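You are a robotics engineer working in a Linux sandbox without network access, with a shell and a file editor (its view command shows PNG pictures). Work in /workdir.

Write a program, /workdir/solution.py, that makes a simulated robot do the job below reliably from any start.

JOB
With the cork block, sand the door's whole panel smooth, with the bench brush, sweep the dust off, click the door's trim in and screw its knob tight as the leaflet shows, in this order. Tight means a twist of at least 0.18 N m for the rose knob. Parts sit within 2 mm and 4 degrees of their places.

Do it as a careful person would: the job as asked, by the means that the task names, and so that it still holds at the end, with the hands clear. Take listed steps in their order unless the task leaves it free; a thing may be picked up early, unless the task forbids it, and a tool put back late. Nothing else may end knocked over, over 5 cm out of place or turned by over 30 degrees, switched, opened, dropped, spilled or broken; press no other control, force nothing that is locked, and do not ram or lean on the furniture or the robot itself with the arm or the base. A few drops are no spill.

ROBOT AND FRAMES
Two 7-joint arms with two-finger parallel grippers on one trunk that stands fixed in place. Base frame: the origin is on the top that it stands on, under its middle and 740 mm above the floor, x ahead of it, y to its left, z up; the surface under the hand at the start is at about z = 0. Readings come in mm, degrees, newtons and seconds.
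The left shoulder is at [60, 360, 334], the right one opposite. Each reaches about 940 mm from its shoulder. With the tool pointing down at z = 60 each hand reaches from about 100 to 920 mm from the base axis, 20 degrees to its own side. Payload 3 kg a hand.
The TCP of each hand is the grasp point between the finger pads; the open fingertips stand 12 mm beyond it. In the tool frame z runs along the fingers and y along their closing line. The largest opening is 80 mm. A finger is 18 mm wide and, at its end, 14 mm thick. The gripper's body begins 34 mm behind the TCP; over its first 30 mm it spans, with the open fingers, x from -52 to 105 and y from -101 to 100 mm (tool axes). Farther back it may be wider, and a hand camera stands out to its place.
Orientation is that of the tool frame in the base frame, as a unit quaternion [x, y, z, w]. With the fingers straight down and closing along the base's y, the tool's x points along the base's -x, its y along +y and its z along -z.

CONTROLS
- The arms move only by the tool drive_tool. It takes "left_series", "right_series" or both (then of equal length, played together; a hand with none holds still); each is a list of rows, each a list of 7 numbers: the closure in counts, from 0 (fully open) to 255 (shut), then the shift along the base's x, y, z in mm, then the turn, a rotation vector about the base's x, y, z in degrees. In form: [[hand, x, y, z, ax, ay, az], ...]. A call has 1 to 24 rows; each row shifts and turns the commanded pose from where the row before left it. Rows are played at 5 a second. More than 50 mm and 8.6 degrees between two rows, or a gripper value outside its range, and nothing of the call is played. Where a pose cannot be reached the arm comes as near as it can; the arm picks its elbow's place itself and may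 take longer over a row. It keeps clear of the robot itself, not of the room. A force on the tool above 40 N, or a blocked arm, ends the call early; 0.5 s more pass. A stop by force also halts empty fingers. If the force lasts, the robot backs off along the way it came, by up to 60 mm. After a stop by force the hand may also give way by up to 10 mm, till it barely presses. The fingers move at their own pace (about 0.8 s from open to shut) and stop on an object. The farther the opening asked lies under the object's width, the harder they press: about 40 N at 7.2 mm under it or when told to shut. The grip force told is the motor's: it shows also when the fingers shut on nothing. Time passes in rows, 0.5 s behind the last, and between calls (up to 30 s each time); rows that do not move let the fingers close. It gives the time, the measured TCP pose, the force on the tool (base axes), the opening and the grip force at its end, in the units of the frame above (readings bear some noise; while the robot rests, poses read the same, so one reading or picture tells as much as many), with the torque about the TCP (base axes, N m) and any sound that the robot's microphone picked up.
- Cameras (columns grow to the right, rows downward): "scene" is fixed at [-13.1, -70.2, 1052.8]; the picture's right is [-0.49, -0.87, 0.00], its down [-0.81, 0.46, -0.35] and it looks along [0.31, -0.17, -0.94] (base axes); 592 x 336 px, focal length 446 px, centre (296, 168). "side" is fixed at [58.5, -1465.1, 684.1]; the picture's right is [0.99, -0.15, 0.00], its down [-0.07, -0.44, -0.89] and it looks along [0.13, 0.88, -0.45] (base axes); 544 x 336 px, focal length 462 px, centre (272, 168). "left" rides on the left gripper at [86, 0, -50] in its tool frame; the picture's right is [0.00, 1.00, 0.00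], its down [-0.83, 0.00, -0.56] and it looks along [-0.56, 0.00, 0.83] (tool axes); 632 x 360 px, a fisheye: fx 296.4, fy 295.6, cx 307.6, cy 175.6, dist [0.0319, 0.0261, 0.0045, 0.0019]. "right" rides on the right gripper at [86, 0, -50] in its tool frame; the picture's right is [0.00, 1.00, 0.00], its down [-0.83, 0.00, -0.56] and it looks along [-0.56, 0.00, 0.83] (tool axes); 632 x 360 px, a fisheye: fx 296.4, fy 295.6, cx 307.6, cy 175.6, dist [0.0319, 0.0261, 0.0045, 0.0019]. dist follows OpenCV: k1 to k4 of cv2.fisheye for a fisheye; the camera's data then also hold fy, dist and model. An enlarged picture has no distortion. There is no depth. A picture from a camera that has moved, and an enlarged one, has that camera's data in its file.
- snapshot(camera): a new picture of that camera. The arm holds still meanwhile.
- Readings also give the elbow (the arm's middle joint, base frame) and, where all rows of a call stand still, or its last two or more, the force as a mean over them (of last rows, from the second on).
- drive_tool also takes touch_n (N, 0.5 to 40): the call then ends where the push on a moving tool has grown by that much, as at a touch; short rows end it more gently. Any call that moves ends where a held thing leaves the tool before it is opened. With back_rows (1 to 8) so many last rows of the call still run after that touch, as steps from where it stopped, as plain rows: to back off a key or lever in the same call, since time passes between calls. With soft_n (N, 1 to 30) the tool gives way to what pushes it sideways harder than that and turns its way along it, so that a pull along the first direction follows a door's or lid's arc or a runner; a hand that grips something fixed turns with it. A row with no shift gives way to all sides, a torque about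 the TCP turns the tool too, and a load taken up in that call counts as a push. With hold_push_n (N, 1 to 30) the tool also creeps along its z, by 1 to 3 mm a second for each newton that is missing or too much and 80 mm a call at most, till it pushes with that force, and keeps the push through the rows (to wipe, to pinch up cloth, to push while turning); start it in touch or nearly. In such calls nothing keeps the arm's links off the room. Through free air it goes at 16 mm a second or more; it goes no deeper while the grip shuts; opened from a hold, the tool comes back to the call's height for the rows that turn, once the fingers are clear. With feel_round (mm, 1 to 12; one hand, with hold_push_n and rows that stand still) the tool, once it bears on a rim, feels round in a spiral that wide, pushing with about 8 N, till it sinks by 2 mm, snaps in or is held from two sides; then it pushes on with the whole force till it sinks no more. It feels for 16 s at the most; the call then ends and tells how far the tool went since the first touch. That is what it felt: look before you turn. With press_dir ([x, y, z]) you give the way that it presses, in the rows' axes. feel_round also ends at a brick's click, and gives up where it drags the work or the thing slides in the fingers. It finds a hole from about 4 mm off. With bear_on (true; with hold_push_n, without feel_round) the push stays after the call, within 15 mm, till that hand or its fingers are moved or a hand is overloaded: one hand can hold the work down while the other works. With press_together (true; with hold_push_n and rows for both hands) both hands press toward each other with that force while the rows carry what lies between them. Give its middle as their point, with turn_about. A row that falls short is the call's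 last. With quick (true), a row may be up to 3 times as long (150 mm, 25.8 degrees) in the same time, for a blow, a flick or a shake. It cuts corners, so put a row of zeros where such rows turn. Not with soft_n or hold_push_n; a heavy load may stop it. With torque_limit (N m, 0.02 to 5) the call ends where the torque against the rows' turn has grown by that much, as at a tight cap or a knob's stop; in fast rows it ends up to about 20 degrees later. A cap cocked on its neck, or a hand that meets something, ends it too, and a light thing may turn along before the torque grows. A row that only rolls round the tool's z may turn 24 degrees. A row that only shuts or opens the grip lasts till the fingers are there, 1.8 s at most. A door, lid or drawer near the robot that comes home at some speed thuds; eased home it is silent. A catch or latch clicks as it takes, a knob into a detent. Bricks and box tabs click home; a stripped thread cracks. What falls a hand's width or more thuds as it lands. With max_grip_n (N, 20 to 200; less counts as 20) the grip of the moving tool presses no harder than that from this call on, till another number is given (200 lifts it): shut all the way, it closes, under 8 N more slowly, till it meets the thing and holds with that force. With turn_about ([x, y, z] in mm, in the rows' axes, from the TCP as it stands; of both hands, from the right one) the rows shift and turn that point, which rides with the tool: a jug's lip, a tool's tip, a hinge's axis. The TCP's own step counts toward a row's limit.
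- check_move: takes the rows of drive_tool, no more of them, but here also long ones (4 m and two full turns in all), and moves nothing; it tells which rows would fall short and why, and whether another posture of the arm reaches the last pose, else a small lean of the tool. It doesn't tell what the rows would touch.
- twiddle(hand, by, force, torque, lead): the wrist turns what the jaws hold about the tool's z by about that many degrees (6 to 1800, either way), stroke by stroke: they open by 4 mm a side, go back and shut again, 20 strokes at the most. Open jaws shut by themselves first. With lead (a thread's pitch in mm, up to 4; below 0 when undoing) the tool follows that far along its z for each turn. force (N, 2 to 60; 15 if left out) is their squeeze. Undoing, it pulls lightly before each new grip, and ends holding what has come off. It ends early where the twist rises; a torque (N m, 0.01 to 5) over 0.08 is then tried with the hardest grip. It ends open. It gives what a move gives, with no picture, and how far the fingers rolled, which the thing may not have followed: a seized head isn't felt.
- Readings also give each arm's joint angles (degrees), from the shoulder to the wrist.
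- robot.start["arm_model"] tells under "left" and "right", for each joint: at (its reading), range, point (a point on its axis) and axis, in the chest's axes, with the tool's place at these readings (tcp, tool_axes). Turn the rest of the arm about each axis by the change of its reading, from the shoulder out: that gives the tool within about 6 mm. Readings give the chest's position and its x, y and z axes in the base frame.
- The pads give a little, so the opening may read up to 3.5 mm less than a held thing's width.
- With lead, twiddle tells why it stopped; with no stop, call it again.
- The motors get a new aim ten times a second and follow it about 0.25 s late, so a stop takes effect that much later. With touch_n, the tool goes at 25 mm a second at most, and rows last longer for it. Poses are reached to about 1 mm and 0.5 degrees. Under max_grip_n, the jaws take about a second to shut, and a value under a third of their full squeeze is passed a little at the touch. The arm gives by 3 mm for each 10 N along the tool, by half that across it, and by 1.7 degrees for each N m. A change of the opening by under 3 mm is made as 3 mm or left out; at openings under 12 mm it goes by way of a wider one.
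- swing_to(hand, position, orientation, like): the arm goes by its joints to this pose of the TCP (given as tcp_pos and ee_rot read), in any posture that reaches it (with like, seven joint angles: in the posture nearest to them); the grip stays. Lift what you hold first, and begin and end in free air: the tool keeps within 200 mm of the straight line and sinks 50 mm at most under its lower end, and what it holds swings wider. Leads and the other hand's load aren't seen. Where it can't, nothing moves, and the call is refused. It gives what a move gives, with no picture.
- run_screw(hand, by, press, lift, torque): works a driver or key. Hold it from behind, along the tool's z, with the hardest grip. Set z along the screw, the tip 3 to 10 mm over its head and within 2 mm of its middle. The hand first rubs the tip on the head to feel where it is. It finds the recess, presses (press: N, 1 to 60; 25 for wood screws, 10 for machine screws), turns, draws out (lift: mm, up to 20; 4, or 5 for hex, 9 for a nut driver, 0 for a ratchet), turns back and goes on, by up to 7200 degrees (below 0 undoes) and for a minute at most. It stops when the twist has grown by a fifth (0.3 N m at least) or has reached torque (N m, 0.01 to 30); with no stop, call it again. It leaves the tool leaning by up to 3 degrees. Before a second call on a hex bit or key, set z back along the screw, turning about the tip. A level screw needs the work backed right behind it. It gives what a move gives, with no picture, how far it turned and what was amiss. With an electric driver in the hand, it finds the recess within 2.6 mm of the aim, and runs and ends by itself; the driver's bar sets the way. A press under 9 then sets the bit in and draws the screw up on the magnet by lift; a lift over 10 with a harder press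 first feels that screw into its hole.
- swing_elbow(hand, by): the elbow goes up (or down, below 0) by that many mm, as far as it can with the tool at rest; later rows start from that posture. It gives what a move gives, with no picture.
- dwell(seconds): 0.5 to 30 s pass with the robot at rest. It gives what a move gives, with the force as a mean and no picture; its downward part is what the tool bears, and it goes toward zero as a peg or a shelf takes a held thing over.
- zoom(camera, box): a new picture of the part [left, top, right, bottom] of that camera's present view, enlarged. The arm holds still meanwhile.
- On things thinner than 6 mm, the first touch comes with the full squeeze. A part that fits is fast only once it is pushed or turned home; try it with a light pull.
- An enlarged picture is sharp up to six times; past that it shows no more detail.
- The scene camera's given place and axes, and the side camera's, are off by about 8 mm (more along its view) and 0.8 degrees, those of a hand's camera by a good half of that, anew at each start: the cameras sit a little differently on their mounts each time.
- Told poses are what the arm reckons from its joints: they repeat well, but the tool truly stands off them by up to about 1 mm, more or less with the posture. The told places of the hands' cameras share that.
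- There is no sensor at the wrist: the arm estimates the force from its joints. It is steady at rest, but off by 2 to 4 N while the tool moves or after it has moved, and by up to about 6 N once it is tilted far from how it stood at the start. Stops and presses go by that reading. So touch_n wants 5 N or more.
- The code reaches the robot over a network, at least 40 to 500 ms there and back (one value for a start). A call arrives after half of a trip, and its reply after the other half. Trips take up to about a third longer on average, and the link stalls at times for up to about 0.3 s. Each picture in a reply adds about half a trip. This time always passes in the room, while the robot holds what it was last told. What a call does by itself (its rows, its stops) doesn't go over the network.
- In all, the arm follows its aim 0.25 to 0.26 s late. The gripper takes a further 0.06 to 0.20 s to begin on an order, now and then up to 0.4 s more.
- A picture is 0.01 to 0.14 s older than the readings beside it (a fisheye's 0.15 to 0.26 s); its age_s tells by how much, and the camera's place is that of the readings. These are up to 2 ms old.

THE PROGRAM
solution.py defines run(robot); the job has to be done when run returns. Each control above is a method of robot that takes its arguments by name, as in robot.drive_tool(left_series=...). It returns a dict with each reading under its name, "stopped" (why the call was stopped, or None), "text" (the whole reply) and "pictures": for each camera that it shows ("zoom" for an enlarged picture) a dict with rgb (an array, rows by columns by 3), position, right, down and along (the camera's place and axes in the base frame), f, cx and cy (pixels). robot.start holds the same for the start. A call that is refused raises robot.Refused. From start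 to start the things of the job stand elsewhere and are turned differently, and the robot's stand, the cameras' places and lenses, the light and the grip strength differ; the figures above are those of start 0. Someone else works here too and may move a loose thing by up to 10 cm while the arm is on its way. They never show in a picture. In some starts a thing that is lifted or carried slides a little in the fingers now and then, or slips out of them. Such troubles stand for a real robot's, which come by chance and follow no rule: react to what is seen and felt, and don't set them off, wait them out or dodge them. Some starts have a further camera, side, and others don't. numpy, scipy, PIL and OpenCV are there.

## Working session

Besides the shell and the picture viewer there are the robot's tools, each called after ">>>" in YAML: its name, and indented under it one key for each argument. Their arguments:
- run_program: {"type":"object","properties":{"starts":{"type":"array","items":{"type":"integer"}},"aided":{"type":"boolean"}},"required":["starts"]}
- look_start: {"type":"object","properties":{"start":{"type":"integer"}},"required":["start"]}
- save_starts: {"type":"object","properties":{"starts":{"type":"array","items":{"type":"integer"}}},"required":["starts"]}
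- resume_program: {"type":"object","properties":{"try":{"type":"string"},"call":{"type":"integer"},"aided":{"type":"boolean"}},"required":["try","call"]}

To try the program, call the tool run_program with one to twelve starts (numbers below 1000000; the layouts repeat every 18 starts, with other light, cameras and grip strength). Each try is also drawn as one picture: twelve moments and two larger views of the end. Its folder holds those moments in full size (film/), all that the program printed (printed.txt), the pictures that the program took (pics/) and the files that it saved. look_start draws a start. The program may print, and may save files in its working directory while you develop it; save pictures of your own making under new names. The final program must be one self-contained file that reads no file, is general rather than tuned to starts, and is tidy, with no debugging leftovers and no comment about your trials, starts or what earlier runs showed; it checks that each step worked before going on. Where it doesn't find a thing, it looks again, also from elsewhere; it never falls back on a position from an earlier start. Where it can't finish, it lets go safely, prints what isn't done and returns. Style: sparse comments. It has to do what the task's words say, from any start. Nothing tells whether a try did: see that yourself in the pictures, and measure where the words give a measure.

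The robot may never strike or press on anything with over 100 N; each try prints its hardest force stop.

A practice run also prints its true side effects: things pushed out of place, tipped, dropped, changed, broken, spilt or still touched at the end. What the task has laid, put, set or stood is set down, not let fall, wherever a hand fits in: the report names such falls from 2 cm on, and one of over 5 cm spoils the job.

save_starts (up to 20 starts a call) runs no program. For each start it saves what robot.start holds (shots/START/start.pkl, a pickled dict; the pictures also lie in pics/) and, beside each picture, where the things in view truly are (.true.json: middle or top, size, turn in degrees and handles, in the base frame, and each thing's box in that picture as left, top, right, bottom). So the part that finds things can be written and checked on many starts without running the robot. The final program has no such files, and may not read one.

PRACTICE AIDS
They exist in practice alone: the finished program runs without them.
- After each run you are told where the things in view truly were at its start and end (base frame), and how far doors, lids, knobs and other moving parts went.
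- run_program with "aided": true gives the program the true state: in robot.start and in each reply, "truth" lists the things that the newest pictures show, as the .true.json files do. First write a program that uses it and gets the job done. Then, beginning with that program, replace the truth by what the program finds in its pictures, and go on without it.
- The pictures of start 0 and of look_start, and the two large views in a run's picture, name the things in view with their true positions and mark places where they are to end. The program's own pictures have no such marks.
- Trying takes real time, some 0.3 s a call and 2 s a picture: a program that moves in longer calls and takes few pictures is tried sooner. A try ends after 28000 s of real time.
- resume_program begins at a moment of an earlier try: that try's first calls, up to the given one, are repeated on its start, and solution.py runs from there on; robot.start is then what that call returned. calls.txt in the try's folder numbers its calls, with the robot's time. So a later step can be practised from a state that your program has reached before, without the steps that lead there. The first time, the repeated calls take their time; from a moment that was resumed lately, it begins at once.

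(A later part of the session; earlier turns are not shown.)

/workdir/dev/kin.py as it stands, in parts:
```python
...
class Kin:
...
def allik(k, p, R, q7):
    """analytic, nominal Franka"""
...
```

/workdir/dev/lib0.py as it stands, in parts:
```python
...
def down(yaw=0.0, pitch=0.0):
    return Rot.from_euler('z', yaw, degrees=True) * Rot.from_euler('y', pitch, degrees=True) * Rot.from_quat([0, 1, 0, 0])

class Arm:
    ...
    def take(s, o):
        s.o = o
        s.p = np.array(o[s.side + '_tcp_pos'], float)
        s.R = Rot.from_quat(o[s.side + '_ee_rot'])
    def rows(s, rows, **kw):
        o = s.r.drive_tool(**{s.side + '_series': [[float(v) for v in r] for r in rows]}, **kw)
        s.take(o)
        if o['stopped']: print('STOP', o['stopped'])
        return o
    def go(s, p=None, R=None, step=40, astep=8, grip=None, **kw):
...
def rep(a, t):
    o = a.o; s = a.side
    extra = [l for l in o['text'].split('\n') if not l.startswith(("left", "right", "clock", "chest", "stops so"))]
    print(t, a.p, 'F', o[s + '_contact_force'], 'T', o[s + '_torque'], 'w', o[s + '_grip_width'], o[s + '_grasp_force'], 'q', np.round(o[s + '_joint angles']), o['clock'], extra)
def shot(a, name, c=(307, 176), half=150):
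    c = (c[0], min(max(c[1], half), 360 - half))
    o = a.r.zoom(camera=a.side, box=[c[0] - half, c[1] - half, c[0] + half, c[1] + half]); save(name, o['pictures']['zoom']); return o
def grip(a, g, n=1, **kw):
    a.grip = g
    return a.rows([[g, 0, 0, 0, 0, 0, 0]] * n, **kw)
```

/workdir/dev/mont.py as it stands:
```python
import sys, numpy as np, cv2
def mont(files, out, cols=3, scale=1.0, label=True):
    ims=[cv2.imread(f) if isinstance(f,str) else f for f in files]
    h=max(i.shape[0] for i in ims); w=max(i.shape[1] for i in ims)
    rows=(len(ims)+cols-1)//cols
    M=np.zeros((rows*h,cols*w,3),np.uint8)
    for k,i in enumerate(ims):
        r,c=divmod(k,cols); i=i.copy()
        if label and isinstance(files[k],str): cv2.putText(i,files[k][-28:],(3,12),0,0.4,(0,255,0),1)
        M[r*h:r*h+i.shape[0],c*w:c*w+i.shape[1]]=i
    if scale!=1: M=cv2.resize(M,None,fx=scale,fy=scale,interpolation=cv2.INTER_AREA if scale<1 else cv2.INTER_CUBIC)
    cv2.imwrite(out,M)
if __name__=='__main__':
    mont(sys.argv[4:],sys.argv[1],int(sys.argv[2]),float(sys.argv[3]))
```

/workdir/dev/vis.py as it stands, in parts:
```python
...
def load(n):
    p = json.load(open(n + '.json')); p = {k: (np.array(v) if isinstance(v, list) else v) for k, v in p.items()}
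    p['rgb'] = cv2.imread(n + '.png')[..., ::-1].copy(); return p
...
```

View /workdir/dev/m1.png

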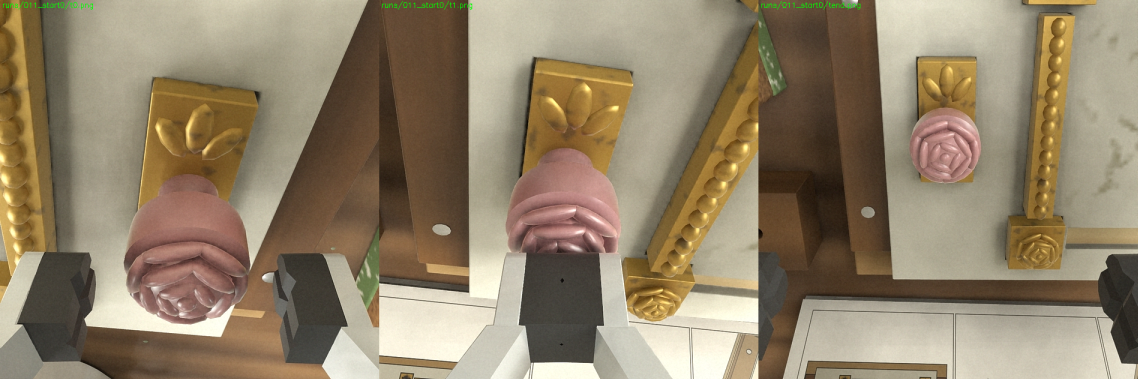

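```bash
cd /workdir; cat dev/lib0.py > solution.py; cat >> solution.py <<'EOF'
def tr(o, nm): return [(t['centre'], t['yaw'], t['tilt']) for t in o.get('truth', []) if nm in t['name']]
def run(robot):
    a = Arm(robot, 'right'); a.grip = 255
    p0 = a.p.copy()
    for i, by in enumerate((90, 180, 360, 720, 720, 720, 720)):
        o = robot.twiddle(hand='right', by=by, force=15, torque=0.25, lead=1.0); a.take(o); rep(a, 'tw'); print(a.R.as_euler('zyx', degrees=True))
        o2 = shot(a, 't%d' % i, (307, 230), 130); print(tr(o2, 'rose knob'))
        if o['stopped']: break
        a.grip = 110
        a.go([p0[0], p0[1], 58]); rep(a, 'down')
    a.grip = 0
    a.go(a.p + [0, 0, 60], down(0, 15))
    shot(a, 'tend', (307, 230), 130)
EOF
```

```text
(no output)
```

>>> resume_program:
  try: "010_start0"
  call: 159
  aided: true

```text
start 0: the program ran to its end; ended at 230 s after 10 calls; force stops 1, the hardest at 40 N; side effects: none; picture: runs/012_start0/film.png
truly, at the start (base frame, mm): cork block middle [285.0, -575.0, 20.0], turned 10.0 degrees; rough door paint middle [335.0, -284.0, 31.0], turned -90.0 degrees; bench brush middle [218.0, -677.0, 25.0], turned -18.0 degrees; door dust middle [335.0, -284.0, 31.0], turned -90.0 degrees; leaf backplate middle [346.0, -671.0, 6.0], turned -82.0 degrees; corner rose middle [345.0, 103.0, 10.0], turned -61.0 degrees; corner rose middle [358.0, 31.0, 10.0], turned -85.0 degrees; corner rose middle [562.0, 47.0, 10.0], turned -117.0 degrees; corner rose middle [448.0, 72.0, 10.0], turned -59.0 degrees; long beading strip middle [421.0, -60.0, 8.0], turned -3.0 degrees; long beading strip middle [334.0, -18.0, 8.0], turned 4.0 degrees; short beading strip middle [261.0, 24.0, 8.0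], turned -86.0 degrees; short beading strip middle [233.0, 80.0, 8.0], turned -64.0 degrees; rose knob middle [409.0, -561.0, 33.0], turned -90.0 degrees; door leaflet middle [585.0, -343.0, 133.0], turned -92.0 degrees; knob holder middle [409.0, -561.0, 13.0], turned -90.0 degrees
truly, at the end (base frame, mm): cork block middle [285.0, -575.0, 20.0], turned 10.0 degrees; rough door paint middle [335.0, -284.0, 31.0], turned -90.0 degrees; bench brush middle [218.0, -677.0, 25.0], turned -18.0 degrees; door dust middle [335.0, -284.0, 31.0], turned -90.0 degrees; leaf backplate middle [335.0, -447.0, 31.0], turned -90.0 degrees; corner rose middle [409.0, -396.0, 35.0], turned -90.0 degrees; corner rose middle [261.0, -396.0, 36.0], turned -90.0 degrees; corner rose middle [562.0, 47.0, 10.0], turned -117.0 degrees; corner rose middle [261.0, -172.0, 35.0], turned -90.0 degrees; long beading strip middle [421.0, -60.0, 8.0], turned -3.0 degrees; long beading strip middle [334.0, -18.0, 8.0], turned 4.0 degrees; short beading strip middle [261.0, 24.0, 8.0], turned -86.0 degrees; short beading strip middle [335.0, -396.0, 33.0], turned -90.0 degrees; rose knob middle [335.0, -447.0, 48.0], turned -115.0 degrees; knob holder middle [409.0, -561.0, 13.0], turned -90.0 degrees; door leaflet middle [585.0, -343.0, 133.0], turned -92.0 degrees
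tw [ 336.1 -445.7   71.5] F [0.1, -2.7, 0.3] T [0.28, -0.19, -0.12] w 45.6 0.0 q [ 86.  32. -80. 167.  79.  32.  21.] 192.6 ['fingers rolled: 90.0', 'strokes: 2']
[-89.8  -0.  179.4]
[([335.0, -447.0, 49.0], 179.0, 0)]
down [ 335.7 -447.    57.8] F [0.5, -1.4, 2.6] T [0.22, -0.1, -0.11] w 45.6 0.1 q [ 80.  33. -73. 166.  84.  30.  17.] 193.6 []
tw [ 334.9 -447.2   58.1] F [0.2, -2.1, -0.1] T [0.06, -0.14, -0.25] w 47.3 0.1 q [ 75.  24. -70. 166.  78.  23.  80.] 210.1 ['fingers rolled: 180.0', 'strokes: 2']
[-29.8  -0.2 179.5]
[([335.0, -447.0, 48.0], -1.0, 0)]
down [ 335.4 -446.    58.2] F [-0.5, -1.9, -0.5] T [0.17, -0.3, -0.25] w 47.3 0.1 q [ 75.  24. -70. 166.  78.  23.  80.] 211.0 []
tw [ 335.4 -447.    57.2] F [-2.2, -1.6, 4.0] T [0.29, -0.16, -0.27] w 30.2 19.1 q [ 58.  12. -56. 168.  65.  11.  26.] 226.3 ['stopped: the force on the tool passed its limit at 40 N (the readings are from after the stop); the commanded pose is now the measured one', 'fingers rolled: 109.0', 'strokes: 2']
[-91.1   0.1 179.1]
[([335.0, -447.0, 48.0], -116.0, 0)]
```

```bash
cd /workdir; cat > /tmp/a.py <<'EOF'
import sys; sys.path.insert(0,'dev')
from kin import *
np.set_printoptions(precision=0,suppress=True,linewidth=150)
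s=pickle.load(open('shots/0/start.pkl','rb')); k=Kin(s,'right'); print(k.range.T)
R=Rot.from_quat([0,1,0,0]).as_matrix()
for q7 in range(-200,120,15):
    for q,E in allik(k,np.array([335,-447,58.]),R,q7):
        if (q>=k.range[:,0]).all() and (q<=k.range[:,1]).all() and q[1]>0: print(q,E)
EOF
python3 /tmp/a.py
```

```text
[[-164.  -99. -164.    6. -164.  -33. -209.]
 [ 164.   99.  164.  174.  164.  179.  119.]]
[ -34.   20.   22.  145.  156.  -18. -170.] [ 226. -433.  606.]
[ -43.   21.   34.  147.  143.  -20. -155.] [ 221. -446.  605.]
[ -53.   23.   47.  149.  129.  -22. -140.] [ 214. -465.  602.]
[ -65.   29.   60.  153.  114.  -28. -125.] [ 205. -502.  590.]
[ 64.  15. -63. 168.  68.  14. -65.] [ 177. -288.  630.]
[ 39.   7. -43. 171.  46.   6. -50.] [ 170. -343.  641.]
[ 13.   4. -23. 173.  25.   4. -35.] [ 162. -369.  644.]
[-40.   4.  16. 174. -18.   3.  -5.] [ 151. -405.  644.]
[-66.   5.  36. 172. -40.   5.  10.] [ 144. -427.  642.]
[-91.  11.  57. 169. -61.  10.  25.] [ 127. -465.  636.]
[  35.   33.  -65.  154. -108.  -31.   85.] [ 269. -306.  579.]
[  22.   25.  -51.  150. -125.  -23.  100.] [ 250. -354.  600.]
[  11.   21.  -38.  147. -139.  -20.  115.] [ 242. -377.  604.]
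```

```bash
cd /workdir; cat > /tmp/a.py <<'EOF'
import sys; sys.path.insert(0,'dev')
from kin import *
np.set_printoptions(precision=0,suppress=True,linewidth=150)
s=pickle.load(open('shots/0/start.pkl','rb')); k=Kin(s,'right'); print(k.range.T)
R=Rot.from_quat([0,1,0,0]).as_matrix()
for q7 in np.r_[np.arange(-130,-50,2.),np.arange(10,100,2.)]:
    for q,E in allik(k,np.array([335,-447,58.]),R,q7):
        if q[1]>0 and q[1]<110: print(q,E,(q>=k.range[:,0]).all() and (q<=k.range[:,1]).all())
EOF
python3 /tmp/a.py
```

```text
[[-164.  -99. -164.    6. -164.  -33. -209.]
 [ 164.   99.  164.  174.  164.  179.  119.]]
[ -61.   26.   56.  151.  119.  -25. -130.] [ 208. -486.  596.] True
[ -63.   27.   58.  152.  117.  -26. -128.] [ 207. -492.  594.] True
[ -64.   29.   59.  152.  115.  -27. -126.] [ 205. -498.  592.] True
[ -66.   30.   61.  153.  113.  -28. -124.] [ 204. -506.  588.] True
[ -68.   31.   63.  153.  111.  -30. -122.] [ 202. -514.  584.] True
[ -94.  106.   78.  154.   72.  -99. -120.] [ 120. -663.  229.] False
[ -70.   33.   65.  154.  108.  -32. -120.] [ 200. -525.  579.] True
[ -93.  100.   78.  154.   75.  -94. -118.] [ 126. -672.  261.] False
[ -72.   36.   67.  154.  105.  -34. -118.] [ 197. -538.  571.] False
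[ -91.   93.   78.  155.   78.  -87. -116.] [ 133. -677.  302.] False
[ -75.   39.   69.  155.  102.  -37. -116.] [ 193. -554.  560.] False
[ -89.   83.   77.  155.   81.  -78. -114.] [ 144. -675.  355.] False
[ -78.   44.   72.  155.   99.  -42. -114.] [ 188. -578.  541.] False
[ -84.   62.   76.  156.   90.  -59. -112.] [ 169. -639.  465.] False
[ -84.   60.   76.  156.   90.  -57. -112.] [ 170. -635.  472.] False
[ 83.  40. -76. 166.  87.  39. -74.] [ 164. -151.  562.] True
[ 89.  56. -77. 166.  93.  54. -74.] [147. -90. 497.] True
[ 77.  27. -72. 166.  80.  26. -72.] [ 174. -214.  603.] True
[ 94.  75. -76. 166. 100.  72. -72.] [119. -45. 396.] True
[ 73.  22. -69. 167.  76.  21. -70.] [ 176. -245.  616.] True
[ 97.  86. -75. 167. 104.  83. -70.] [100. -36. 332.] True
[ 69.  18. -67. 167.  72.  18. -68.] [ 177. -265.  624.] True
[100.  95. -73. 167. 108.  91. -68.] [ 85. -38. 282.] True
[ 66.  16. -64. 168.  69.  15. -66.] [ 177. -281.  629.] True
[102. 102. -71. 168. 111.  98. -66.] [ 72. -47. 242.] False
[ 62.  14. -62. 168.  66.  13. -64.] [ 176. -294.  632.] True
[105. 108. -69. 168. 114. 103. -64.] [ 61. -58. 209.] False
[ 59.  12. -59. 169.  63.  11. -62.] [ 176. -304.  634.] True
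[ 56.  11. -56. 169.  60.  10. -60.] [ 175. -313.  636.] True
[ 53.  10. -54. 169.  58.   9. -58.] [ 174. -321.  637.] True
[ 49.   9. -51. 170.  55.   8. -56.] [ 173. -327.  639.] True
[ 46.   8. -48. 170.  52.   7. -54.] [ 172. -333.  640.] True
[ 42.   7. -46. 171.  49.   7. -52.] [ 171. -338.  640.] True
[-66.   5.  36. 172. -40.   5.  10.] [ 144. -427.  642.] True
[-69.   6.  39. 171. -42.   5.  12.] [ 142. -431.  642.] True
[-73.   6.  42. 171. -45.   6.  14.] [ 141. -435.  641.] True
[-76.   7.  45. 171. -48.   6.  16.] [ 139. -439.  641.] True
[-80.   8.  47. 170. -51.   7.  18.] [ 137. -444.  640.] True
[-83.   8.  50. 170. -54.   8.  20.] [ 135. -449.  639.] True
[-86.   9.  53. 170. -56.   9.  22.] [ 132. -455.  638.] True
[-90.  10.  55. 169. -59.  10.  24.] [ 129. -461.  637.] True
[-93.  11.  58. 169. -62.  11.  26.] [ 124. -469.  635.] True
[-96.  13.  60. 168. -65.  12.  28.] [ 119. -477.  633.] True
[-100.   15.   63.  168.  -68.   14.   30.] [ 113. -487.  630.] True
[-138.  105.   70.  168. -112.  100.   30.] [-111. -616.  227.] False
[-103.   17.   66.  167.  -71.   16.   32.] [ 105. -499.  626.] True
[-136.   98.   72.  167. -109.   94.   32.] [-107. -631.  264.] True
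[-107.   20.   68.  167.  -74.   19.   34.] [  94. -513.  620.] True
[-133.   90.   74.  167. -106.   87.   34.] [ -99. -644.  309.] True
[-110.   25.   71.  166.  -78.   24.   36.] [  79. -533.  610.] True
[-130.   80.   76.  166. -102.   77.   36.] [ -84. -651.  366.] True
[-115.   33.   74.  166.  -83.   31.   38.] [  51. -565.  588.] True
[-127.   66.   77.  166.  -97.   64.   38.] [ -53. -646.  444.] True
[ 53.  77. -77. 155. -84. -73.  78.] [ 312. -159.  385.] False
[ 44.  48. -73. 155. -96. -46.  78.] [ 295. -241.  527.] False
[ 55.  89. -78. 155. -79. -84.  80.] [ 306. -145.  322.] False
[  41.   41.  -70.  155. -101.  -39.   80.] [ 284. -269.  554.] False
[ 57.  97. -78. 154. -76. -91.  82.] [ 297. -142.  277.] False
[  38.   37.  -68.  154. -104.  -35.   82.] [ 277. -287.  567.] False
[ 58. 104. -78. 154. -73. -97.  84.] [ 287. -144.  242.] False
[  36.   34.  -66.  154. -107.  -33.   84.] [ 271. -301.  576.] True
[  59.  109.  -78.  153.  -70. -102.   86.] [ 278. -149.  213.] False
[  34.   32.  -64.  153. -110.  -31.   86.] [ 267. -311.  582.] True
[  32.   30.  -62.  153. -112.  -29.   88.] [ 263. -320.  587.] True
[  30.   29.  -60.  153. -114.  -28.   90.] [ 260. -328.  590.] True
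[  28.   28.  -58.  152. -116.  -26.   92.] [ 257. -334.  593.] True
[  26.   27.  -57.  152. -119.  -25.   94.] [ 255. -340.  595.] True
[  25.   26.  -55.  151. -121.  -25.   96.] [ 253. -345.  597.] True
[  23.   25.  -53.  151. -123.  -24.   98.] [ 251. -350.  598.] True
```

```bash
cd /workdir; cat dev/lib0.py > solution.py; cat >> solution.py <<'EOF'
def tr(o, nm): return [(t['centre'], t['yaw'], t['tilt']) for t in o.get('truth', []) if nm in t['name']]
def roll(a, deg, step=24, **kw):
    n = int(np.ceil(abs(deg) / step))
    return a.rows([[a.grip, 0, 0, 0, 0, 0, -deg / n]] * n, **kw)
def run(robot):
    a = Arm(robot, 'right'); grip(a, 100)
    a.go([335.5, -446.5, 58]); rep(a, 'start')
    o = robot.swing_elbow(hand='right', by=-100); a.take(o); rep(a, 'elbow'); print(o['right_elbow'])
    roll(a, -100); rep(a, 'roll')
    for i in range(3):
        roll(a, 240); rep(a, 'roll+')
        roll(a, -240); rep(a, 'roll-')
    a.go(a.p + [0, 0, 80])
    o = robot.swing_to(hand='right', position=[335.5, -446.5, 138], orientation=list(down(-90).as_quat()), like=[-43, 21, 34, 147, 143, -20, -65]); a.take(o); rep(a, 'swing')
    a.go([335.5, -446.5, 58]); rep(a, 'start')
    roll(a, -100); rep(a, 'roll')
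    for i in range(3):
        roll(a, 240); rep(a, 'roll+')
        roll(a, -240); rep(a, 'roll-')
    a.go(a.p + [0, 0, 60])
EOF
```

```text
(no output)
```

>>> resume_program:
  try: "010_start0"
  call: 159
  aided: true

```text
start 0: the program ran to its end; ended at 233 s after 21 calls; force stops 0; side effects: none; picture: runs/013_start0/film.png
truly, at the start (base frame, mm): cork block middle [285.0, -575.0, 20.0], turned 10.0 degrees; rough door paint middle [335.0, -284.0, 31.0], turned -90.0 degrees; bench brush middle [218.0, -677.0, 25.0], turned -18.0 degrees; door dust middle [335.0, -284.0, 31.0], turned -90.0 degrees; leaf backplate middle [346.0, -671.0, 6.0], turned -82.0 degrees; corner rose middle [345.0, 103.0, 10.0], turned -61.0 degrees; corner rose middle [358.0, 31.0, 10.0], turned -85.0 degrees; corner rose middle [562.0, 47.0, 10.0], turned -117.0 degrees; corner rose middle [448.0, 72.0, 10.0], turned -59.0 degrees; long beading strip middle [421.0, -60.0, 8.0], turned -3.0 degrees; long beading strip middle [334.0, -18.0, 8.0], turned 4.0 degrees; short beading strip middle [261.0, 24.0, 8.0], turned -86.0 degrees; short beading strip middle [233.0, 80.0, 8.0], turned -64.0 degrees; rose knob middle [409.0, -561.0, 33.0], turned -90.0 degrees; door leaflet middle [585.0, -343.0, 133.0], turned -92.0 degrees; knob holder middle [409.0, -561.0, 13.0], turned -90.0 degrees
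truly, at the end (base frame, mm): cork block middle [285.0, -575.0, 20.0], turned 10.0 degrees; rough door paint middle [335.0, -284.0, 31.0], turned -90.0 degrees; bench brush middle [218.0, -677.0, 25.0], turned -18.0 degrees; door dust middle [335.0, -284.0, 31.0], turned -90.0 degrees; leaf backplate middle [335.0, -447.0, 33.0], turned -90.0 degrees; corner rose middle [409.0, -396.0, 35.0], turned -90.0 degrees; corner rose middle [261.0, -396.0, 36.0], turned -90.0 degrees; corner rose middle [562.0, 47.0, 10.0], turned -117.0 degrees; corner rose middle [261.0, -172.0, 35.0], turned -90.0 degrees; long beading strip middle [421.0, -60.0, 8.0], turned -3.0 degrees; long beading strip middle [334.0, -18.0, 8.0], turned 4.0 degrees; short beading strip middle [261.0, 24.0, 8.0], turned -86.0 degrees; short beading strip middle [335.0, -396.0, 33.0], turned -90.0 degrees; rose knob middle [335.0, -447.0, 49.0], turned -91.0 degrees; knob holder middle [409.0, -561.0, 13.0], turned -90.0 degrees; door leaflet middle [585.0, -343.0, 133.0], turned -92.0 degrees
start [ 336.  -445.9   58. ] F [0.7, -1.9, 1.7] T [0.24, -0.13, -0.11] w 48.2 0.0 q [ 83.  39. -75. 166.  87.  37. -73.] 187.5 []
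elbow [ 335.9 -445.8   57.9] F [1.2, -1.9, 2.0] T [0.24, -0.3, -0.03] w 48.2 0.1 q [ 90.  59. -76. 166.  95.  56. -73.] 188.8 []
[139.1, -78.1, 477.9]
roll [ 335.4 -446.8   58.2] F [0.5, -2.6, 0.4] T [0.27, -0.31, -0.21] w 48.2 0.2 q [  91.   64.  -77.  166.   97.   62. -175.] 190.4 []
roll+ [ 335.9 -446.5   58. ] F [3.7, 0.5, 0.6] T [-0.08, 0.2, -0.13] w 48.2 0.0 q [ 88.  56. -77. 165.  92.  54.  67.] 193.0 []
roll- [ 335.6 -446.4   58. ] F [0.3, -0.6, 1.6] T [0.23, -0.2, -0.15] w 48.2 0.0 q [  91.   64.  -77.  166.   97.   62. -175.] 195.6 []
roll+ [ 335.8 -446.6   57.7] F [-1.7, -3.4, 1.2] T [0.28, -0.39, -0.16] w 48.2 0.1 q [ 88.  56. -77. 165.  92.  55.  67.] 198.2 []
roll- [ 335.5 -446.    57.8] F [1.3, -3.0, 0.1] T [0.29, -0.11, -0.14] w 48.2 0.0 q [  91.   64.  -77.  166.   97.   61. -174.] 200.8 []
roll+ [ 335.8 -446.6   58. ] F [-0.5, -3.5, -1.4] T [0.3, -0.26, -0.2] w 48.2 0.0 q [ 88.  56. -77. 165.  92.  54.  67.] 203.3 []
roll- [ 335.6 -446.5   58.1] F [0.3, -2.7, 0.1] T [0.34, -0.07, -0.23] w 48.2 0.1 q [  91.   64.  -77.  166.   97.   61. -174.] 206.1 []
swing [ 335.5 -446.7  138.5] F [1.2, -2.8, -0.6] T [0.33, -0.07, -0.16] w 48.2 0.0 q [-68.  10.  55. 145. 163. -30. -88.] 213.9 []
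start [ 335.9 -446.3   57.6] F [1.8, -2.1, 1.1] T [0.03, 0.02, -0.11] w 48.2 0.1 q [-45.  21.  37. 147. 140. -20. -62.] 215.1 []
roll [ 335.8 -446.1   57.7] F [1.0, -3.4, -0.3] T [0.23, -0.17, -0.13] w 48.2 0.0 q [ -64.   28.   59.  152.  115.  -27. -136.] 216.7 []
roll+ [ 335.7 -446.7   58. ] F [0.1, -1.6, 0.8] T [0.28, -0.36, -0.21] w 48.2 0.1 q [-28.  20.  15. 144. 165. -18.  50.] 219.3 []
roll- [ 335.6 -445.9   57.6] F [0.6, -3.8, 2.1] T [0.45, -0.16, -0.2] w 48.2 0.1 q [ -71.   35.   66.  154.  106.  -33. -129.] 221.9 []
roll+ [ 336.2 -446.1   57.9] F [-0.4, -0.7, 0.3] T [0.05, -0.21, -0.14] w 48.2 0.0 q [-26.  19.  13. 144. 165. -18.  51.] 224.5 []
roll- [ 335.6 -446.2   57.8] F [-0.8, -2.4, 0.6] T [0.36, -0.33, -0.26] w 48.2 0.1 q [ -71.   34.   66.  154.  106.  -32. -129.] 227.2 []
roll+ [ 335.2 -446.3   58.1] F [0.8, -3.6, -1.4] T [0.38, -0.2, -0.02] w 48.2 0.1 q [-27.  19.  14. 144. 165. -18.  50.] 229.8 []
roll- [ 335.8 -446.1   57.4] F [1.5, -2.2, 2.2] T [0.29, -0.05, -0.28] w 48.2 0.0 q [ -71.   35.   66.  154.  106.  -33. -129.] 232.4 []
```

```bash
cd /workdir; cat dev/lib0.py > solution.py; cat >> solution.py <<'EOF'
def tr(o, nm): return [(t['centre'], t['yaw'], t['tilt']) for t in o.get('truth', []) if nm in t['name']]
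def roll(a, deg, step=24, **kw):
    n = int(np.ceil(abs(deg) / step))
    return a.rows([[a.grip, 0, 0, 0, 0, 0, -deg / n]] * n, **kw)
def run(robot):
    a = Arm(robot, 'right'); grip(a, 100)
    a.go([335.5, -446.5, 62]); rep(a, 'start')
    o = robot.swing_elbow(hand='right', by=-100); a.take(o); rep(a, 'elbow'); print(o['right_elbow'])
    for i in range(8):
        o = robot.twiddle(hand='right', by=720, force=15, torque=0.25, lead=1.0); a.take(o); rep(a, 'tw'); print(a.R.as_euler('zyx', degrees=True))
        o2 = shot(a, 't%d' % i, (307, 230), 130); print(tr(o2, 'rose knob'), tr(o2, 'plate'))
        if o['stopped']: break
    a.grip = 0
    a.go(a.p + [0, 0, 60])
    shot(a, 'tend', (307, 230), 130)
EOF
```

```text
(no output)
```

>>> resume_program:
  try: "010_start0"
  call: 159
  aided: true

```text
start 0: the program ran to its end; ended at 250 s after 9 calls; force stops 1, the hardest at 40 N; side effects: none; picture: runs/014_start0/film.png
truly, at the start (base frame, mm): cork block middle [285.0, -575.0, 20.0], turned 10.0 degrees; rough door paint middle [335.0, -284.0, 31.0], turned -90.0 degrees; bench brush middle [218.0, -677.0, 25.0], turned -18.0 degrees; door dust middle [335.0, -284.0, 31.0], turned -90.0 degrees; leaf backplate middle [346.0, -671.0, 6.0], turned -82.0 degrees; corner rose middle [345.0, 103.0, 10.0], turned -61.0 degrees; corner rose middle [358.0, 31.0, 10.0], turned -85.0 degrees; corner rose middle [562.0, 47.0, 10.0], turned -117.0 degrees; corner rose middle [448.0, 72.0, 10.0], turned -59.0 degrees; long beading strip middle [421.0, -60.0, 8.0], turned -3.0 degrees; long beading strip middle [334.0, -18.0, 8.0], turned 4.0 degrees; short beading strip middle [261.0, 24.0, 8.0], turned -86.0 degrees; short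 beading strip middle [233.0, 80.0, 8.0], turned -64.0 degrees; rose knob middle [409.0, -561.0, 33.0], turned -90.0 degrees; door leaflet middle [585.0, -343.0, 133.0], turned -92.0 degrees; knob holder middle [409.0, -561.0, 13.0], turned -90.0 degrees
truly, at the end (base frame, mm): cork block middle [285.0, -575.0, 20.0], turned 10.0 degrees; rough door paint middle [335.0, -284.0, 31.0], turned -90.0 degrees; bench brush middle [218.0, -677.0, 25.0], turned -18.0 degrees; door dust middle [335.0, -284.0, 31.0], turned -90.0 degrees; leaf backplate middle [335.0, -447.0, 33.0], turned -90.0 degrees; corner rose middle [409.0, -396.0, 35.0], turned -90.0 degrees; corner rose middle [261.0, -396.0, 36.0], turned -90.0 degrees; corner rose middle [562.0, 47.0, 10.0], turned -117.0 degrees; corner rose middle [261.0, -172.0, 35.0], turned -90.0 degrees; long beading strip middle [421.0, -60.0, 8.0], turned -3.0 degrees; long beading strip middle [334.0, -18.0, 8.0], turned 4.0 degrees; short beading strip middle [261.0, 24.0, 8.0], turned -86.0 degrees; short beading strip middle [335.0, -396.0, 33.0], turned -90.0 degrees; rose knob middle [335.0, -447.0, 47.0], turned -140.0 degrees; knob holder middle [409.0, -561.0, 13.0], turned -90.0 degrees; door leaflet middle [585.0, -343.0, 133.0], turned -92.0 degrees
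start [ 336.  -446.1   62.3] F [0.1, -2.1, 1.2] T [0.26, -0.27, -0.1] w 48.2 0.0 q [ 85.  39. -77. 166.  85.  37. -72.] 187.4 []
elbow [ 335.8 -445.9   62.2] F [1.1, -2.2, 1.5] T [0.23, -0.23, -0.06] w 48.2 0.1 q [ 91.  59. -78. 166.  94.  57. -73.] 188.7 []
[136.1, -78.1, 479.9]
tw [ 335.3 -446.8   59.5] F [0.9, -3.2, 1.7] T [0.39, -0.01, -0.19] w 47.0 0.0 q [ 52.   9. -54. 170.  53.   8. -54.] 242.8 ['fingers rolled: 720.0', 'strokes: 6']
[-179.5   -0.1  179.2]
[([335.0, -447.0, 47.0], -92.0, 0)] [([335.0, -447.0, 33.0], -90.0, 10)]
tw [ 334.5 -445.7   61.9] F [1.6, -1.9, -1.4] T [0.03, -0.15, -0.13] w 30.2 19.8 q [ 62.  10. -62. 170.  58.  10.   2.] 248.2 ['stopped: the force on the tool passed its limit at 40 N (the readings are from after the stop); the commanded pose is now the measured one', 'fingers rolled: 41.0', 'strokes: 1']
[-120.7    0.   178.9]
[([335.0, -447.0, 47.0], -140.0, 0)] [([335.0, -447.0, 33.0], -90.0, 10)]
```

```bash
cd /workdir; python3 dev/mont.py dev/m1.png 3 0.7 runs/010_start0/k5.png runs/014_start0/t0.png runs/014_start0/t1.png; tail -12 runs/014_start0/calls.txt
```

```text
157 186.2 s zoom
158 187.0 s drive_tool
159 185.4 s drive_tool
160 186.6 s drive_tool
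161 187.4 s drive_tool
162 188.7 s swing_elbow
163 242.8 s twiddle
164 242.9 s zoom
165 248.2 s twiddle
166 248.3 s zoom
167 249.8 s drive_tool
168 249.9 s zoom
```

View /workdir/dev/m1.png

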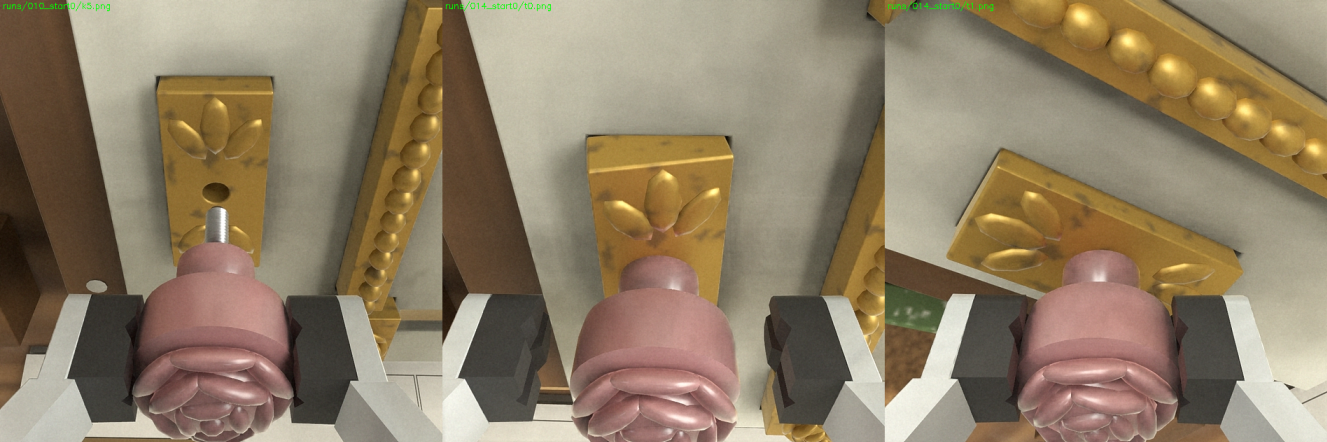

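```bash
cd /workdir; cat dev/lib0.py > solution.py; cat >> solution.py <<'EOF'
def tr(o, nm): return [(t['centre'], t['yaw'], t['tilt']) for t in o.get('truth', []) if nm in t['name']]
def st(a, t):
    o2 = a.r.snapshot(camera='right'); rep(a, t); print('    ', tr(o2, 'rose knob'), tr(o2, 'plate'))
def run(robot):
    a = Arm(robot, 'right'); a.grip = 255
    st(a, 'resume')
    p = np.array([335.6, -446.6, a.p[2]])
    for z in np.arange(76, 62, -1.):
        o = a.go([p[0], p[1], z]); st(a, 'z')
        if o['right_contact_force'][2] > 9 or o['stopped']: break
    for i in range(3):
        a.take(robot.dwell(seconds=2)); st(a, 'dwell')
    grip(a, 100); st(a, 'open')
    for i in range(3):
        a.take(robot.dwell(seconds=4)); st(a, 'dwell')
    shot(a, 'tend', (307, 230), 130)
EOF
```

```text
(no output)
```

>>> resume_program:
  try: "010_start0"
  call: 158
  aided: true

```text
start 0: the program ran to its end; ended at 216 s after 34 calls; force stops 1, the hardest at 40 N; side effects: none; picture: runs/015_start0/film.png
truly, at the start (base frame, mm): cork block middle [285.0, -575.0, 20.0], turned 10.0 degrees; rough door paint middle [335.0, -284.0, 31.0], turned -90.0 degrees; bench brush middle [218.0, -677.0, 25.0], turned -18.0 degrees; door dust middle [335.0, -284.0, 31.0], turned -90.0 degrees; leaf backplate middle [346.0, -671.0, 6.0], turned -82.0 degrees; corner rose middle [345.0, 103.0, 10.0], turned -61.0 degrees; corner rose middle [358.0, 31.0, 10.0], turned -85.0 degrees; corner rose middle [562.0, 47.0, 10.0], turned -117.0 degrees; corner rose middle [448.0, 72.0, 10.0], turned -59.0 degrees; long beading strip middle [421.0, -60.0, 8.0], turned -3.0 degrees; long beading strip middle [334.0, -18.0, 8.0], turned 4.0 degrees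; short beading strip middle [261.0, 24.0, 8.0], turned -86.0 degrees; short beading strip middle [233.0, 80.0, 8.0], turned -64.0 degrees; rose knob middle [409.0, -561.0, 33.0], turned -90.0 degrees; door leaflet middle [585.0, -343.0, 133.0], turned -92.0 degrees; knob holder middle [409.0, -561.0, 13.0], turned -90.0 degrees
truly, at the end (base frame, mm): cork block middle [285.0, -575.0, 20.0], turned 10.0 degrees; rough door paint middle [335.0, -284.0, 31.0], turned -90.0 degrees; bench brush middle [218.0, -677.0, 25.0], turned -18.0 degrees; door dust middle [335.0, -284.0, 31.0], turned -90.0 degrees; leaf backplate middle [335.0, -447.0, 36.0], turned -90.0 degrees; corner rose middle [409.0, -396.0, 35.0], turned -90.0 degrees; corner rose middle [261.0, -396.0, 36.0], turned -90.0 degrees; corner rose middle [562.0, 47.0, 10.0], turned -117.0 degrees; corner rose middle [261.0, -172.0, 35.0], turned -90.0 degrees; long beading strip middle [421.0, -60.0, 8.0], turned -3.0 degrees; long beading strip middle [334.0, -18.0, 8.0], turned 4.0 degrees; short beading strip middle [261.0, 24.0, 8.0], turned -86.0 degrees; short beading strip middle [335.0, -396.0, 33.0], turned -90.0 degrees; rose knob middle [335.0, -447.0, 49.0], turned -91.0 degrees; knob holder middle [409.0, -561.0, 13.0], turned -90.0 degrees; door leaflet middle [585.0, -343.0, 133.0], turned -92.0 degrees
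0, 35.0], -90.0, 10)]
z [ 335.6 -447.    71.7] F [1.7, -2.2, 2.6] T [0.19, -0.12, -0.16] w 29.5 39.8 q [ 88.  39. -81. 167.  83.  38. -71.] 187.9 []
     [([335.0, -447.0, 51.0], -91.0, 0)] [([335.0, -447.0, 35.0], -90.0, 10)]
z [ 336.1 -447.    70.4] F [1.4, -4.7, 2.5] T [0.08, -0.15, -0.02] w 29.5 39.5 q [ 88.  39. -80. 167.  83.  38. -71.] 188.8 []
     [([335.0, -447.0, 49.0], -91.0, 0)] [([335.0, -447.0, 36.0], -90.0, 6)]
z [ 336.1 -446.9   70.4] F [4.2, -7.9, 2.7] T [0.21, -0.1, -0.06] w 29.5 40.0 q [ 88.  39. -80. 167.  83.  38. -71.] 189.8 []
     [([335.0, -447.0, 49.0], -91.0, 0)] [([335.0, -447.0, 36.0], -90.0, 6)]
z [ 336.  -447.    70.4] F [5.3, -8.2, 3.1] T [0.16, -0.18, -0.01] w 29.5 39.8 q [ 88.  39. -80. 167.  83.  38. -71.] 190.7 []
     [([335.0, -447.0, 49.0], -91.0, 0)] [([335.0, -447.0, 36.0], -90.0, 6)]
z [ 336.  -446.9   70.4] F [4.4, -8.6, 16.5] T [0.53, -0.24, -0.08] w 29.5 40.2 q [ 88.  39. -80. 167.  83.  37. -71.] 191.6 []
     [([335.0, -447.0, 49.0], -91.0, 0)] [([335.0, -447.0, 36.0], -90.0, 6)]
dwell [ 336.  -447.    70.4] F [3.5, -4.0, 15.0] T [0.12, 0.06, -0.14] w 29.5 40.0 q [ 88.  39. -80. 167.  83.  37. -71.] 194.3 []
     [([335.0, -447.0, 49.0], -91.0, 0)] [([335.0, -447.0, 36.0], -90.0, 6)]
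dwell [ 336.  -446.9   70.4] F [2.8, -6.0, 15.3] T [0.35, -0.06, -0.19] w 29.5 40.2 q [ 88.  39. -80. 167.  83.  37. -71.] 197.1 []
     [([335.0, -447.0, 49.0], -91.0, 0)] [([335.0, -447.0, 36.0], -90.0, 6)]
dwell [ 336.  -446.9   70.4] F [2.8, -7.1, 15.3] T [0.56, -0.08, -0.09] w 29.5 40.1 q [ 88.  39. -80. 167.  83.  37. -71.] 199.8 []
     [([335.0, -447.0, 49.0], -91.0, 0)] [([335.0, -447.0, 36.0], -90.0, 6)]
open [ 336.  -447.    70.3] F [-0.5, -2.7, 3.2] T [0.35, -0.14, -0.16] w 48.5 0.2 q [ 88.  39. -80. 167.  83.  37. -71.] 201.5 []
     [([335.0, -447.0, 49.0], -91.0, 0)] [([335.0, -447.0, 36.0], -90.0, 6)]
dwell [ 336.  -447.    70.3] F [-0.5, -2.7, 3.1] T [0.34, -0.14, -0.16] w 48.5 0.1 q [ 88.  39. -80. 167.  83.  37. -71.] 206.3 []
     [([335.0, -447.0, 49.0], -91.0, 0)] [([335.0, -447.0, 36.0], -90.0, 6)]
dwell [ 336.  -447.    70.3] F [-0.4, -2.8, 3.2] T [0.35, -0.13, -0.16] w 48.5 0.1 q [ 88.  39. -80. 167.  83.  37. -71.] 211.0 []
     [([335.0, -447.0, 49.0], -91.0, 0)] [([335.0, -447.0, 36.0], -90.0, 6)]
dwell [ 336.  -447.    70.3] F [-0.4, -2.7, 3.2] T [0.35, -0.12, -0.17] w 48.5 0.3 q [ 88.  39. -80. 167.  83.  37. -71.] 215.7 []
     [([335.0, -447.0, 49.0], -91.0, 0)] [([335.0, -447.0, 36.0], -90.0, 6)]
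```

```bash
cd /workdir; head -20 runs/015_start0/printed.txt; ls runs/015_start0/pics | head -30
```

```text
resume [ 335.5 -444.8   82. ] F [1.0, -3.2, 1.2] T [0.39, -0.18, -0.09] w 29.5 39.9 q [ 92.  39. -85. 168.  80.  39. -68.] 183.2 []
     [([335.0, -445.0, 61.0], -91.0, 0)] [([334.0, -446.0, 36.0], -89.0, 0)]
z [ 335.6 -446.8   76.2] F [1.9, -1.1, 1.6] T [0.13, -0.26, -0.22] w 29.5 40.2 q [ 90.  39. -83. 167.  81.  38. -70.] 184.2 []
     [([335.0, -447.0, 55.0], -91.0, 0)] [([335.0, -447.0, 35.0], -90.0, 10)]
z [ 335.7 -447.    74.9] F [2.1, -1.9, 1.4] T [0.19, -0.22, -0.19] w 29.5 40.6 q [ 89.  39. -82. 167.  82.  38. -70.] 185.1 []
     [([335.0, -447.0, 54.0], -91.0, 0)] [([335.0, -447.0, 35.0], -90.0, 10)]
z [ 335.4 -446.6   73.8] F [1.7, -2.3, 1.6] T [0.28, -0.16, -0.13] w 29.5 40.4 q [ 89.  39. -82. 167.  82.  38. -70.] 186.0 []
     [([335.0, -447.0, 53.0], -91.0, 0)] [([335.0, -447.0, 35.0], -90.0, 10)]
z [ 335.4 -446.7   73.9] F [1.9, -2.4, 1.6] T [0.28, -0.13, -0.12] w 29.5 40.1 q [ 89.  39. -82. 167.  82.  38. -70.] 187.0 []
     [([335.0, -447.0, 53.0], -91.0, 0)] [([335.0, -447.0, 35.0], -90.0, 10)]
z [ 335.6 -447.    71.7] F [1.7, -2.2, 2.6] T [0.19, -0.12, -0.16] w 29.5 39.8 q [ 88.  39. -81. 167.  83.  38. -71.] 187.9 []
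     [([335.0, -447.0, 51.0], -91.0, 0)] [([335.0, -447.0, 35.0], -90.0, 10)]
z [ 336.1 -447.    70.4] F [1.4, -4.7, 2.5] T [0.08, -0.15, -0.02] w 29.5 39.5 q [ 88.  39. -80. 167.  83.  38. -71.] 188.8 []
     [([335.0, -447.0, 49.0], -91.0, 0)] [([335.0, -447.0, 36.0], -90.0, 6)]
z [ 336.1 -446.9   70.4] F [4.2, -7.9, 2.7] T [0.21, -0.1, -0.06] w 29.5 40.0 q [ 88.  39. -80. 167.  83.  38. -71.] 189.8 []
     [([335.0, -447.0, 49.0], -91.0, 0)] [([335.0, -447.0, 36.0], -90.0, 6)]
z [ 336.  -447.    70.4] F [5.3, -8.2, 3.1] T [0.16, -0.18, -0.01] w 29.5 39.8 q [ 88.  39. -80. 167.  83.  38. -71.] 190.7 []
     [([335.0, -447.0, 49.0], -91.0, 0)] [([335.0, -447.0, 36.0], -90.0, 6)]
z [ 336.  -446.9   70.4] F [4.4, -8.6, 16.5] T [0.53, -0.24, -0.08] w 29.5 40.2 q [ 88.  39. -80. 167.  83.  37. -71.] 191.6 []
     [([335.0, -447.0, 49.0], -91.0, 0)] [([335.0, -447.0, 36.0], -90.0, 6)]
190_right.json
190_right.png
192_right.json
192_right.png
194_right.json
194_right.png
196_right.json
196_right.png
198_right.json
198_right.png
200_right.json
200_right.png
202_right.json
202_right.png
204_right.json
204_right.png
206_right.json
206_right.png
209_right.json
209_right.png
211_right.json
211_right.png
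213_right.json
213_right.png
215_right.json
215_right.png
217_right.json
217_right.png
220_right.json
220_right.png
```

```bash
cd /workdir; ls shots/0 shots/0/pics; python3 dev/mont.py dev/m1.png 3 0.85 $(for i in 0 1 2 3 5 8 10 13 16; do ls shots/$i/pics/*scene.png; done)
```

```text
shots/0:
pics
start.pkl

shots/0/pics:
000_left.json
000_left.png
000_left.true.json
000_right.json
000_right.png
000_right.true.json
000_scene.json
000_scene.png
000_scene.true.json
000_side.json
000_side.png
000_side.true.json
```

View /workdir/dev/m1.png

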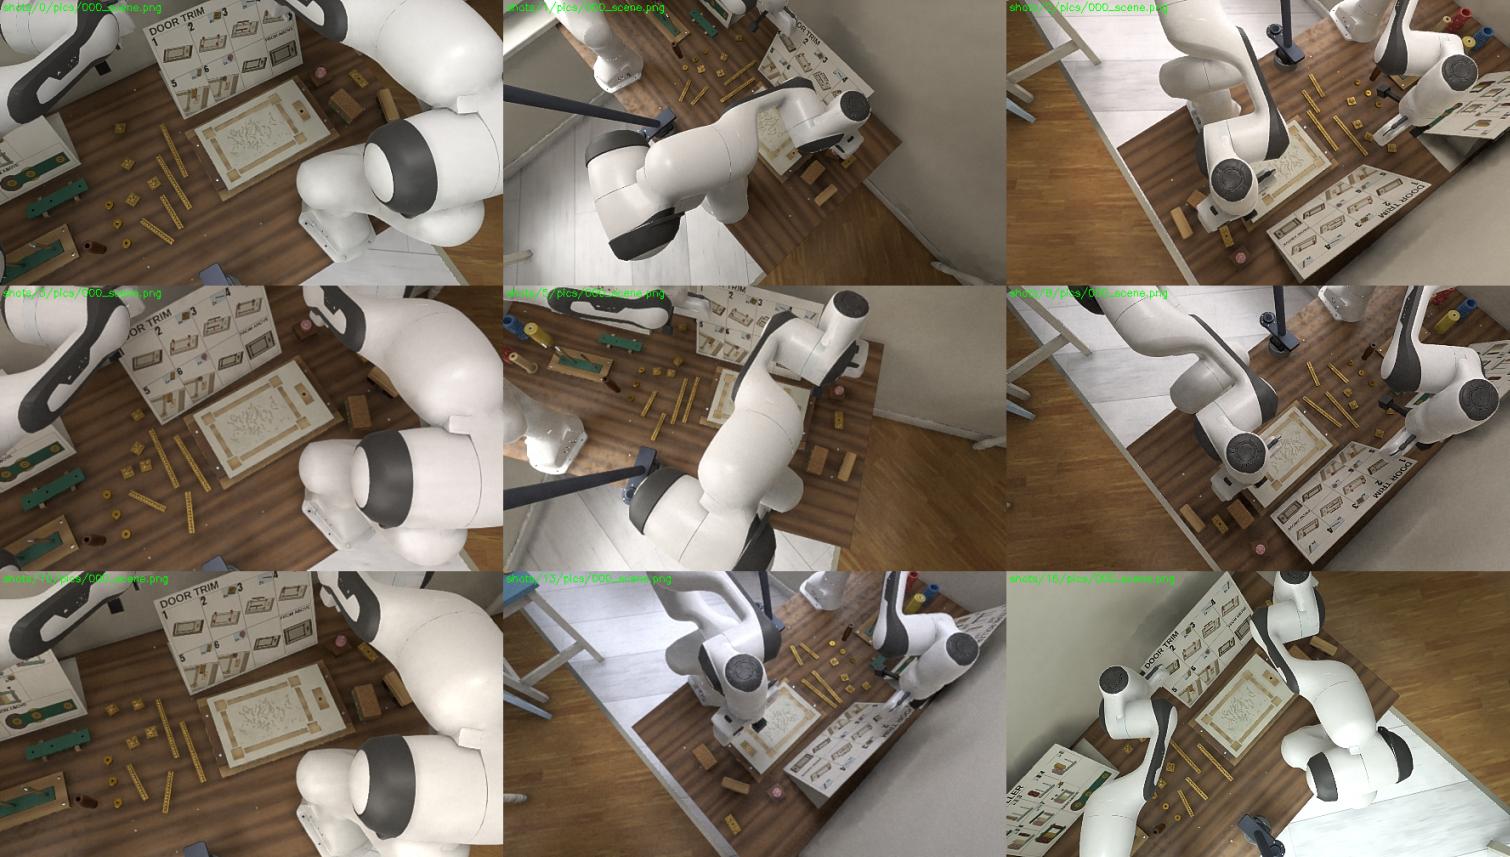

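```bash
cd /workdir; cat > /tmp/a.py <<'EOF'
import pickle, numpy as np
from scipy.spatial.transform import Rotation as Rot
np.set_printoptions(precision=0,suppress=True,linewidth=170)
for i in range(18):
    s=pickle.load(open(f'shots/{i}/start.pkl','rb'))
    print(i,*[(np.array(s[h+'_tcp_pos']),Rot.from_quat(s[h+'_ee_rot']).as_euler('zyx',degrees=True)) for h in('left','right')],np.array(s['right_joint angles']), s['chest position'])
p=s['pictures']['left']; print({k:v for k,v in p.items() if k!='rgb'})
EOF
python3 /tmp/a.py | sed 's/array//g'; python3 dev/mont.py dev/m1.png 3 0.8 $(for i in 0 4 7 ; do ls shots/$i/pics/*right.png; done) $(for i in 0 4 7; do ls shots/$i/pics/*left.png; done)
```

```text
0 (([583., -14., 330.]), ([180.,   0., 180.])) (([ 442., -473.,  355.]), ([-180.,    0., -180.])) [-16. -27.  -1. 143.  -0.  65. -16.] [-0.0, 0.1, 333.9]
1 (([557., -53., 256.]), ([ 180.,    0., -180.])) (([ 383., -463.,  293.]), ([ 180.,    0., -180.])) [-21. -36.   4. 158.   2.  57. -20.] [-0.0, -0.0, 334.0]
2 (([485., -14., 282.]), ([ 180.,    0., -180.])) (([ 403., -489.,  293.]), ([-180.,    0., -180.])) [-22. -30.   1. 154.   1.  56. -21.] [-0.1, -0.0, 334.2]
3 (([577., -50., 339.]), ([ 180.,    0., -180.])) (([ 383., -551.,  293.]), ([ 180.,    0., -180.])) [-32. -28.   2. 153.   1.  55. -31.] [-0.0, 0.1, 334.0]
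4 (([591.,  -1., 255.]), ([-180.,    0., -180.])) (([ 353., -545.,  314.]), ([ 180.,    0., -180.])) [-33. -36.   1. 155.   0.  60. -33.] [-0.1, 0.1, 334.0]
5 (([484., -14., 246.]), ([ 180.,    0., -180.])) (([ 374., -461.,  325.]), ([-180.,    0., -180.])) [-18. -40.   1. 156.   0.  64. -18.] [-0.1, 0.2, 334.0]
6 (([ 538., -100.,  318.]), ([ 180.,    0., -180.])) (([ 445., -464.,  353.]), ([ 180.,    0., -180.])) [-15. -27.  -0. 143.  -0.  64. -15.] [0.1, 0.0, 334.0]
7 (([631., -99., 245.]), ([-180.,    0., -180.])) (([ 436., -524.,  314.]), ([ 180.,   -0., -180.])) [-24. -23.   1. 145.   0.  58. -24.] [-0.0, 0.0, 333.8]
8 (([530., -94., 355.]), ([ 180.,    0., -180.])) (([ 332., -453.,  322.]), ([180.,   0., 180.])) [  3. -52. -20. 162. -17.  70.  -4.] [0.1, -0.1, 334.1]
9 (([545., -28., 337.]), ([ 180.,    0., -180.])) (([ 424., -520.,  355.]), ([ 180.,    0., -180.])) [-23. -28.  -0. 143.  -0.  65. -24.] [-0.1, -0.0, 334.1]
10 (([612., -18., 352.]), ([ 180.,    0., -180.])) (([ 426., -519.,  339.]), ([ 180.,   -0., -180.])) [-24. -26.   0. 144.   0.  62. -24.] [-0.1, -0.0, 334.1]
11 (([582., -56., 285.]), ([-180.,   -0., -180.])) (([ 344., -497.,  280.]), ([-180.,    0.,  180.])) [ -1. -43. -25. 163. -20.  59. -10.] [0.2, -0.1, 334.1]
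12 (([553., -91., 327.]), ([180.,   0., 180.])) (([ 358., -412.,  349.]), ([ 180.,    0., -180.])) [ -7. -47.  -2. 157.  -2.  70.  -8.] [0.1, -0.1, 333.9]
13 (([586., -52., 286.]), ([ 180.,    0., -180.])) (([ 335., -434.,  341.]), ([ 180.,    0., -180.])) [-12. -51.  -3. 160.  -2.  71. -13.] [-0.1, 0.0, 334.1]
14 (([482., -50., 255.]), ([-180.,    0., -180.])) (([ 402., -438.,  266.]), ([ 180.,    0., -180.])) [-17. -31.   4. 159.   2.  52. -15.] [0.1, 0.1, 334.1]
15 (([573., -12., 280.]), ([ 180.,    0., -180.])) (([ 396., -466.,  354.]), ([ 180.,    0., -180.])) [-17. -36.  -0. 150.  -0.  67. -17.] [-0.1, 0.2, 334.1]
16 (([ 550., -107.,  290.]), ([ 180.,    0., -180.])) (([ 399., -573.,  334.]), ([ 180.,    0., -180.])) [-33. -26.   1. 145.   0.  61. -32.] [-0.1, -0.2, 334.0]
17 (([567.,  -2., 250.]), ([ 180.,    0., -180.])) (([ 431., -462.,  349.]), ([ 180.,    0., -180.])) [-15. -30.  -0. 146.  -0.  64. -15.] [0.1, -0.2, 333.9]
{'position': ([481.,  -1., 300.]), 'right': ([0., 1., 0.]), 'down': ([ 1., -0.,  1.]), 'along': ([ 1.,  0., -1.]), 'f': 296.4, 'cx': 307.6, 'cy': 175.6, 'fy': 295.6, 'dist': ([0., 0., 0., 0.]), 'model': 'fisheye', 'age_s': 0.195}
```

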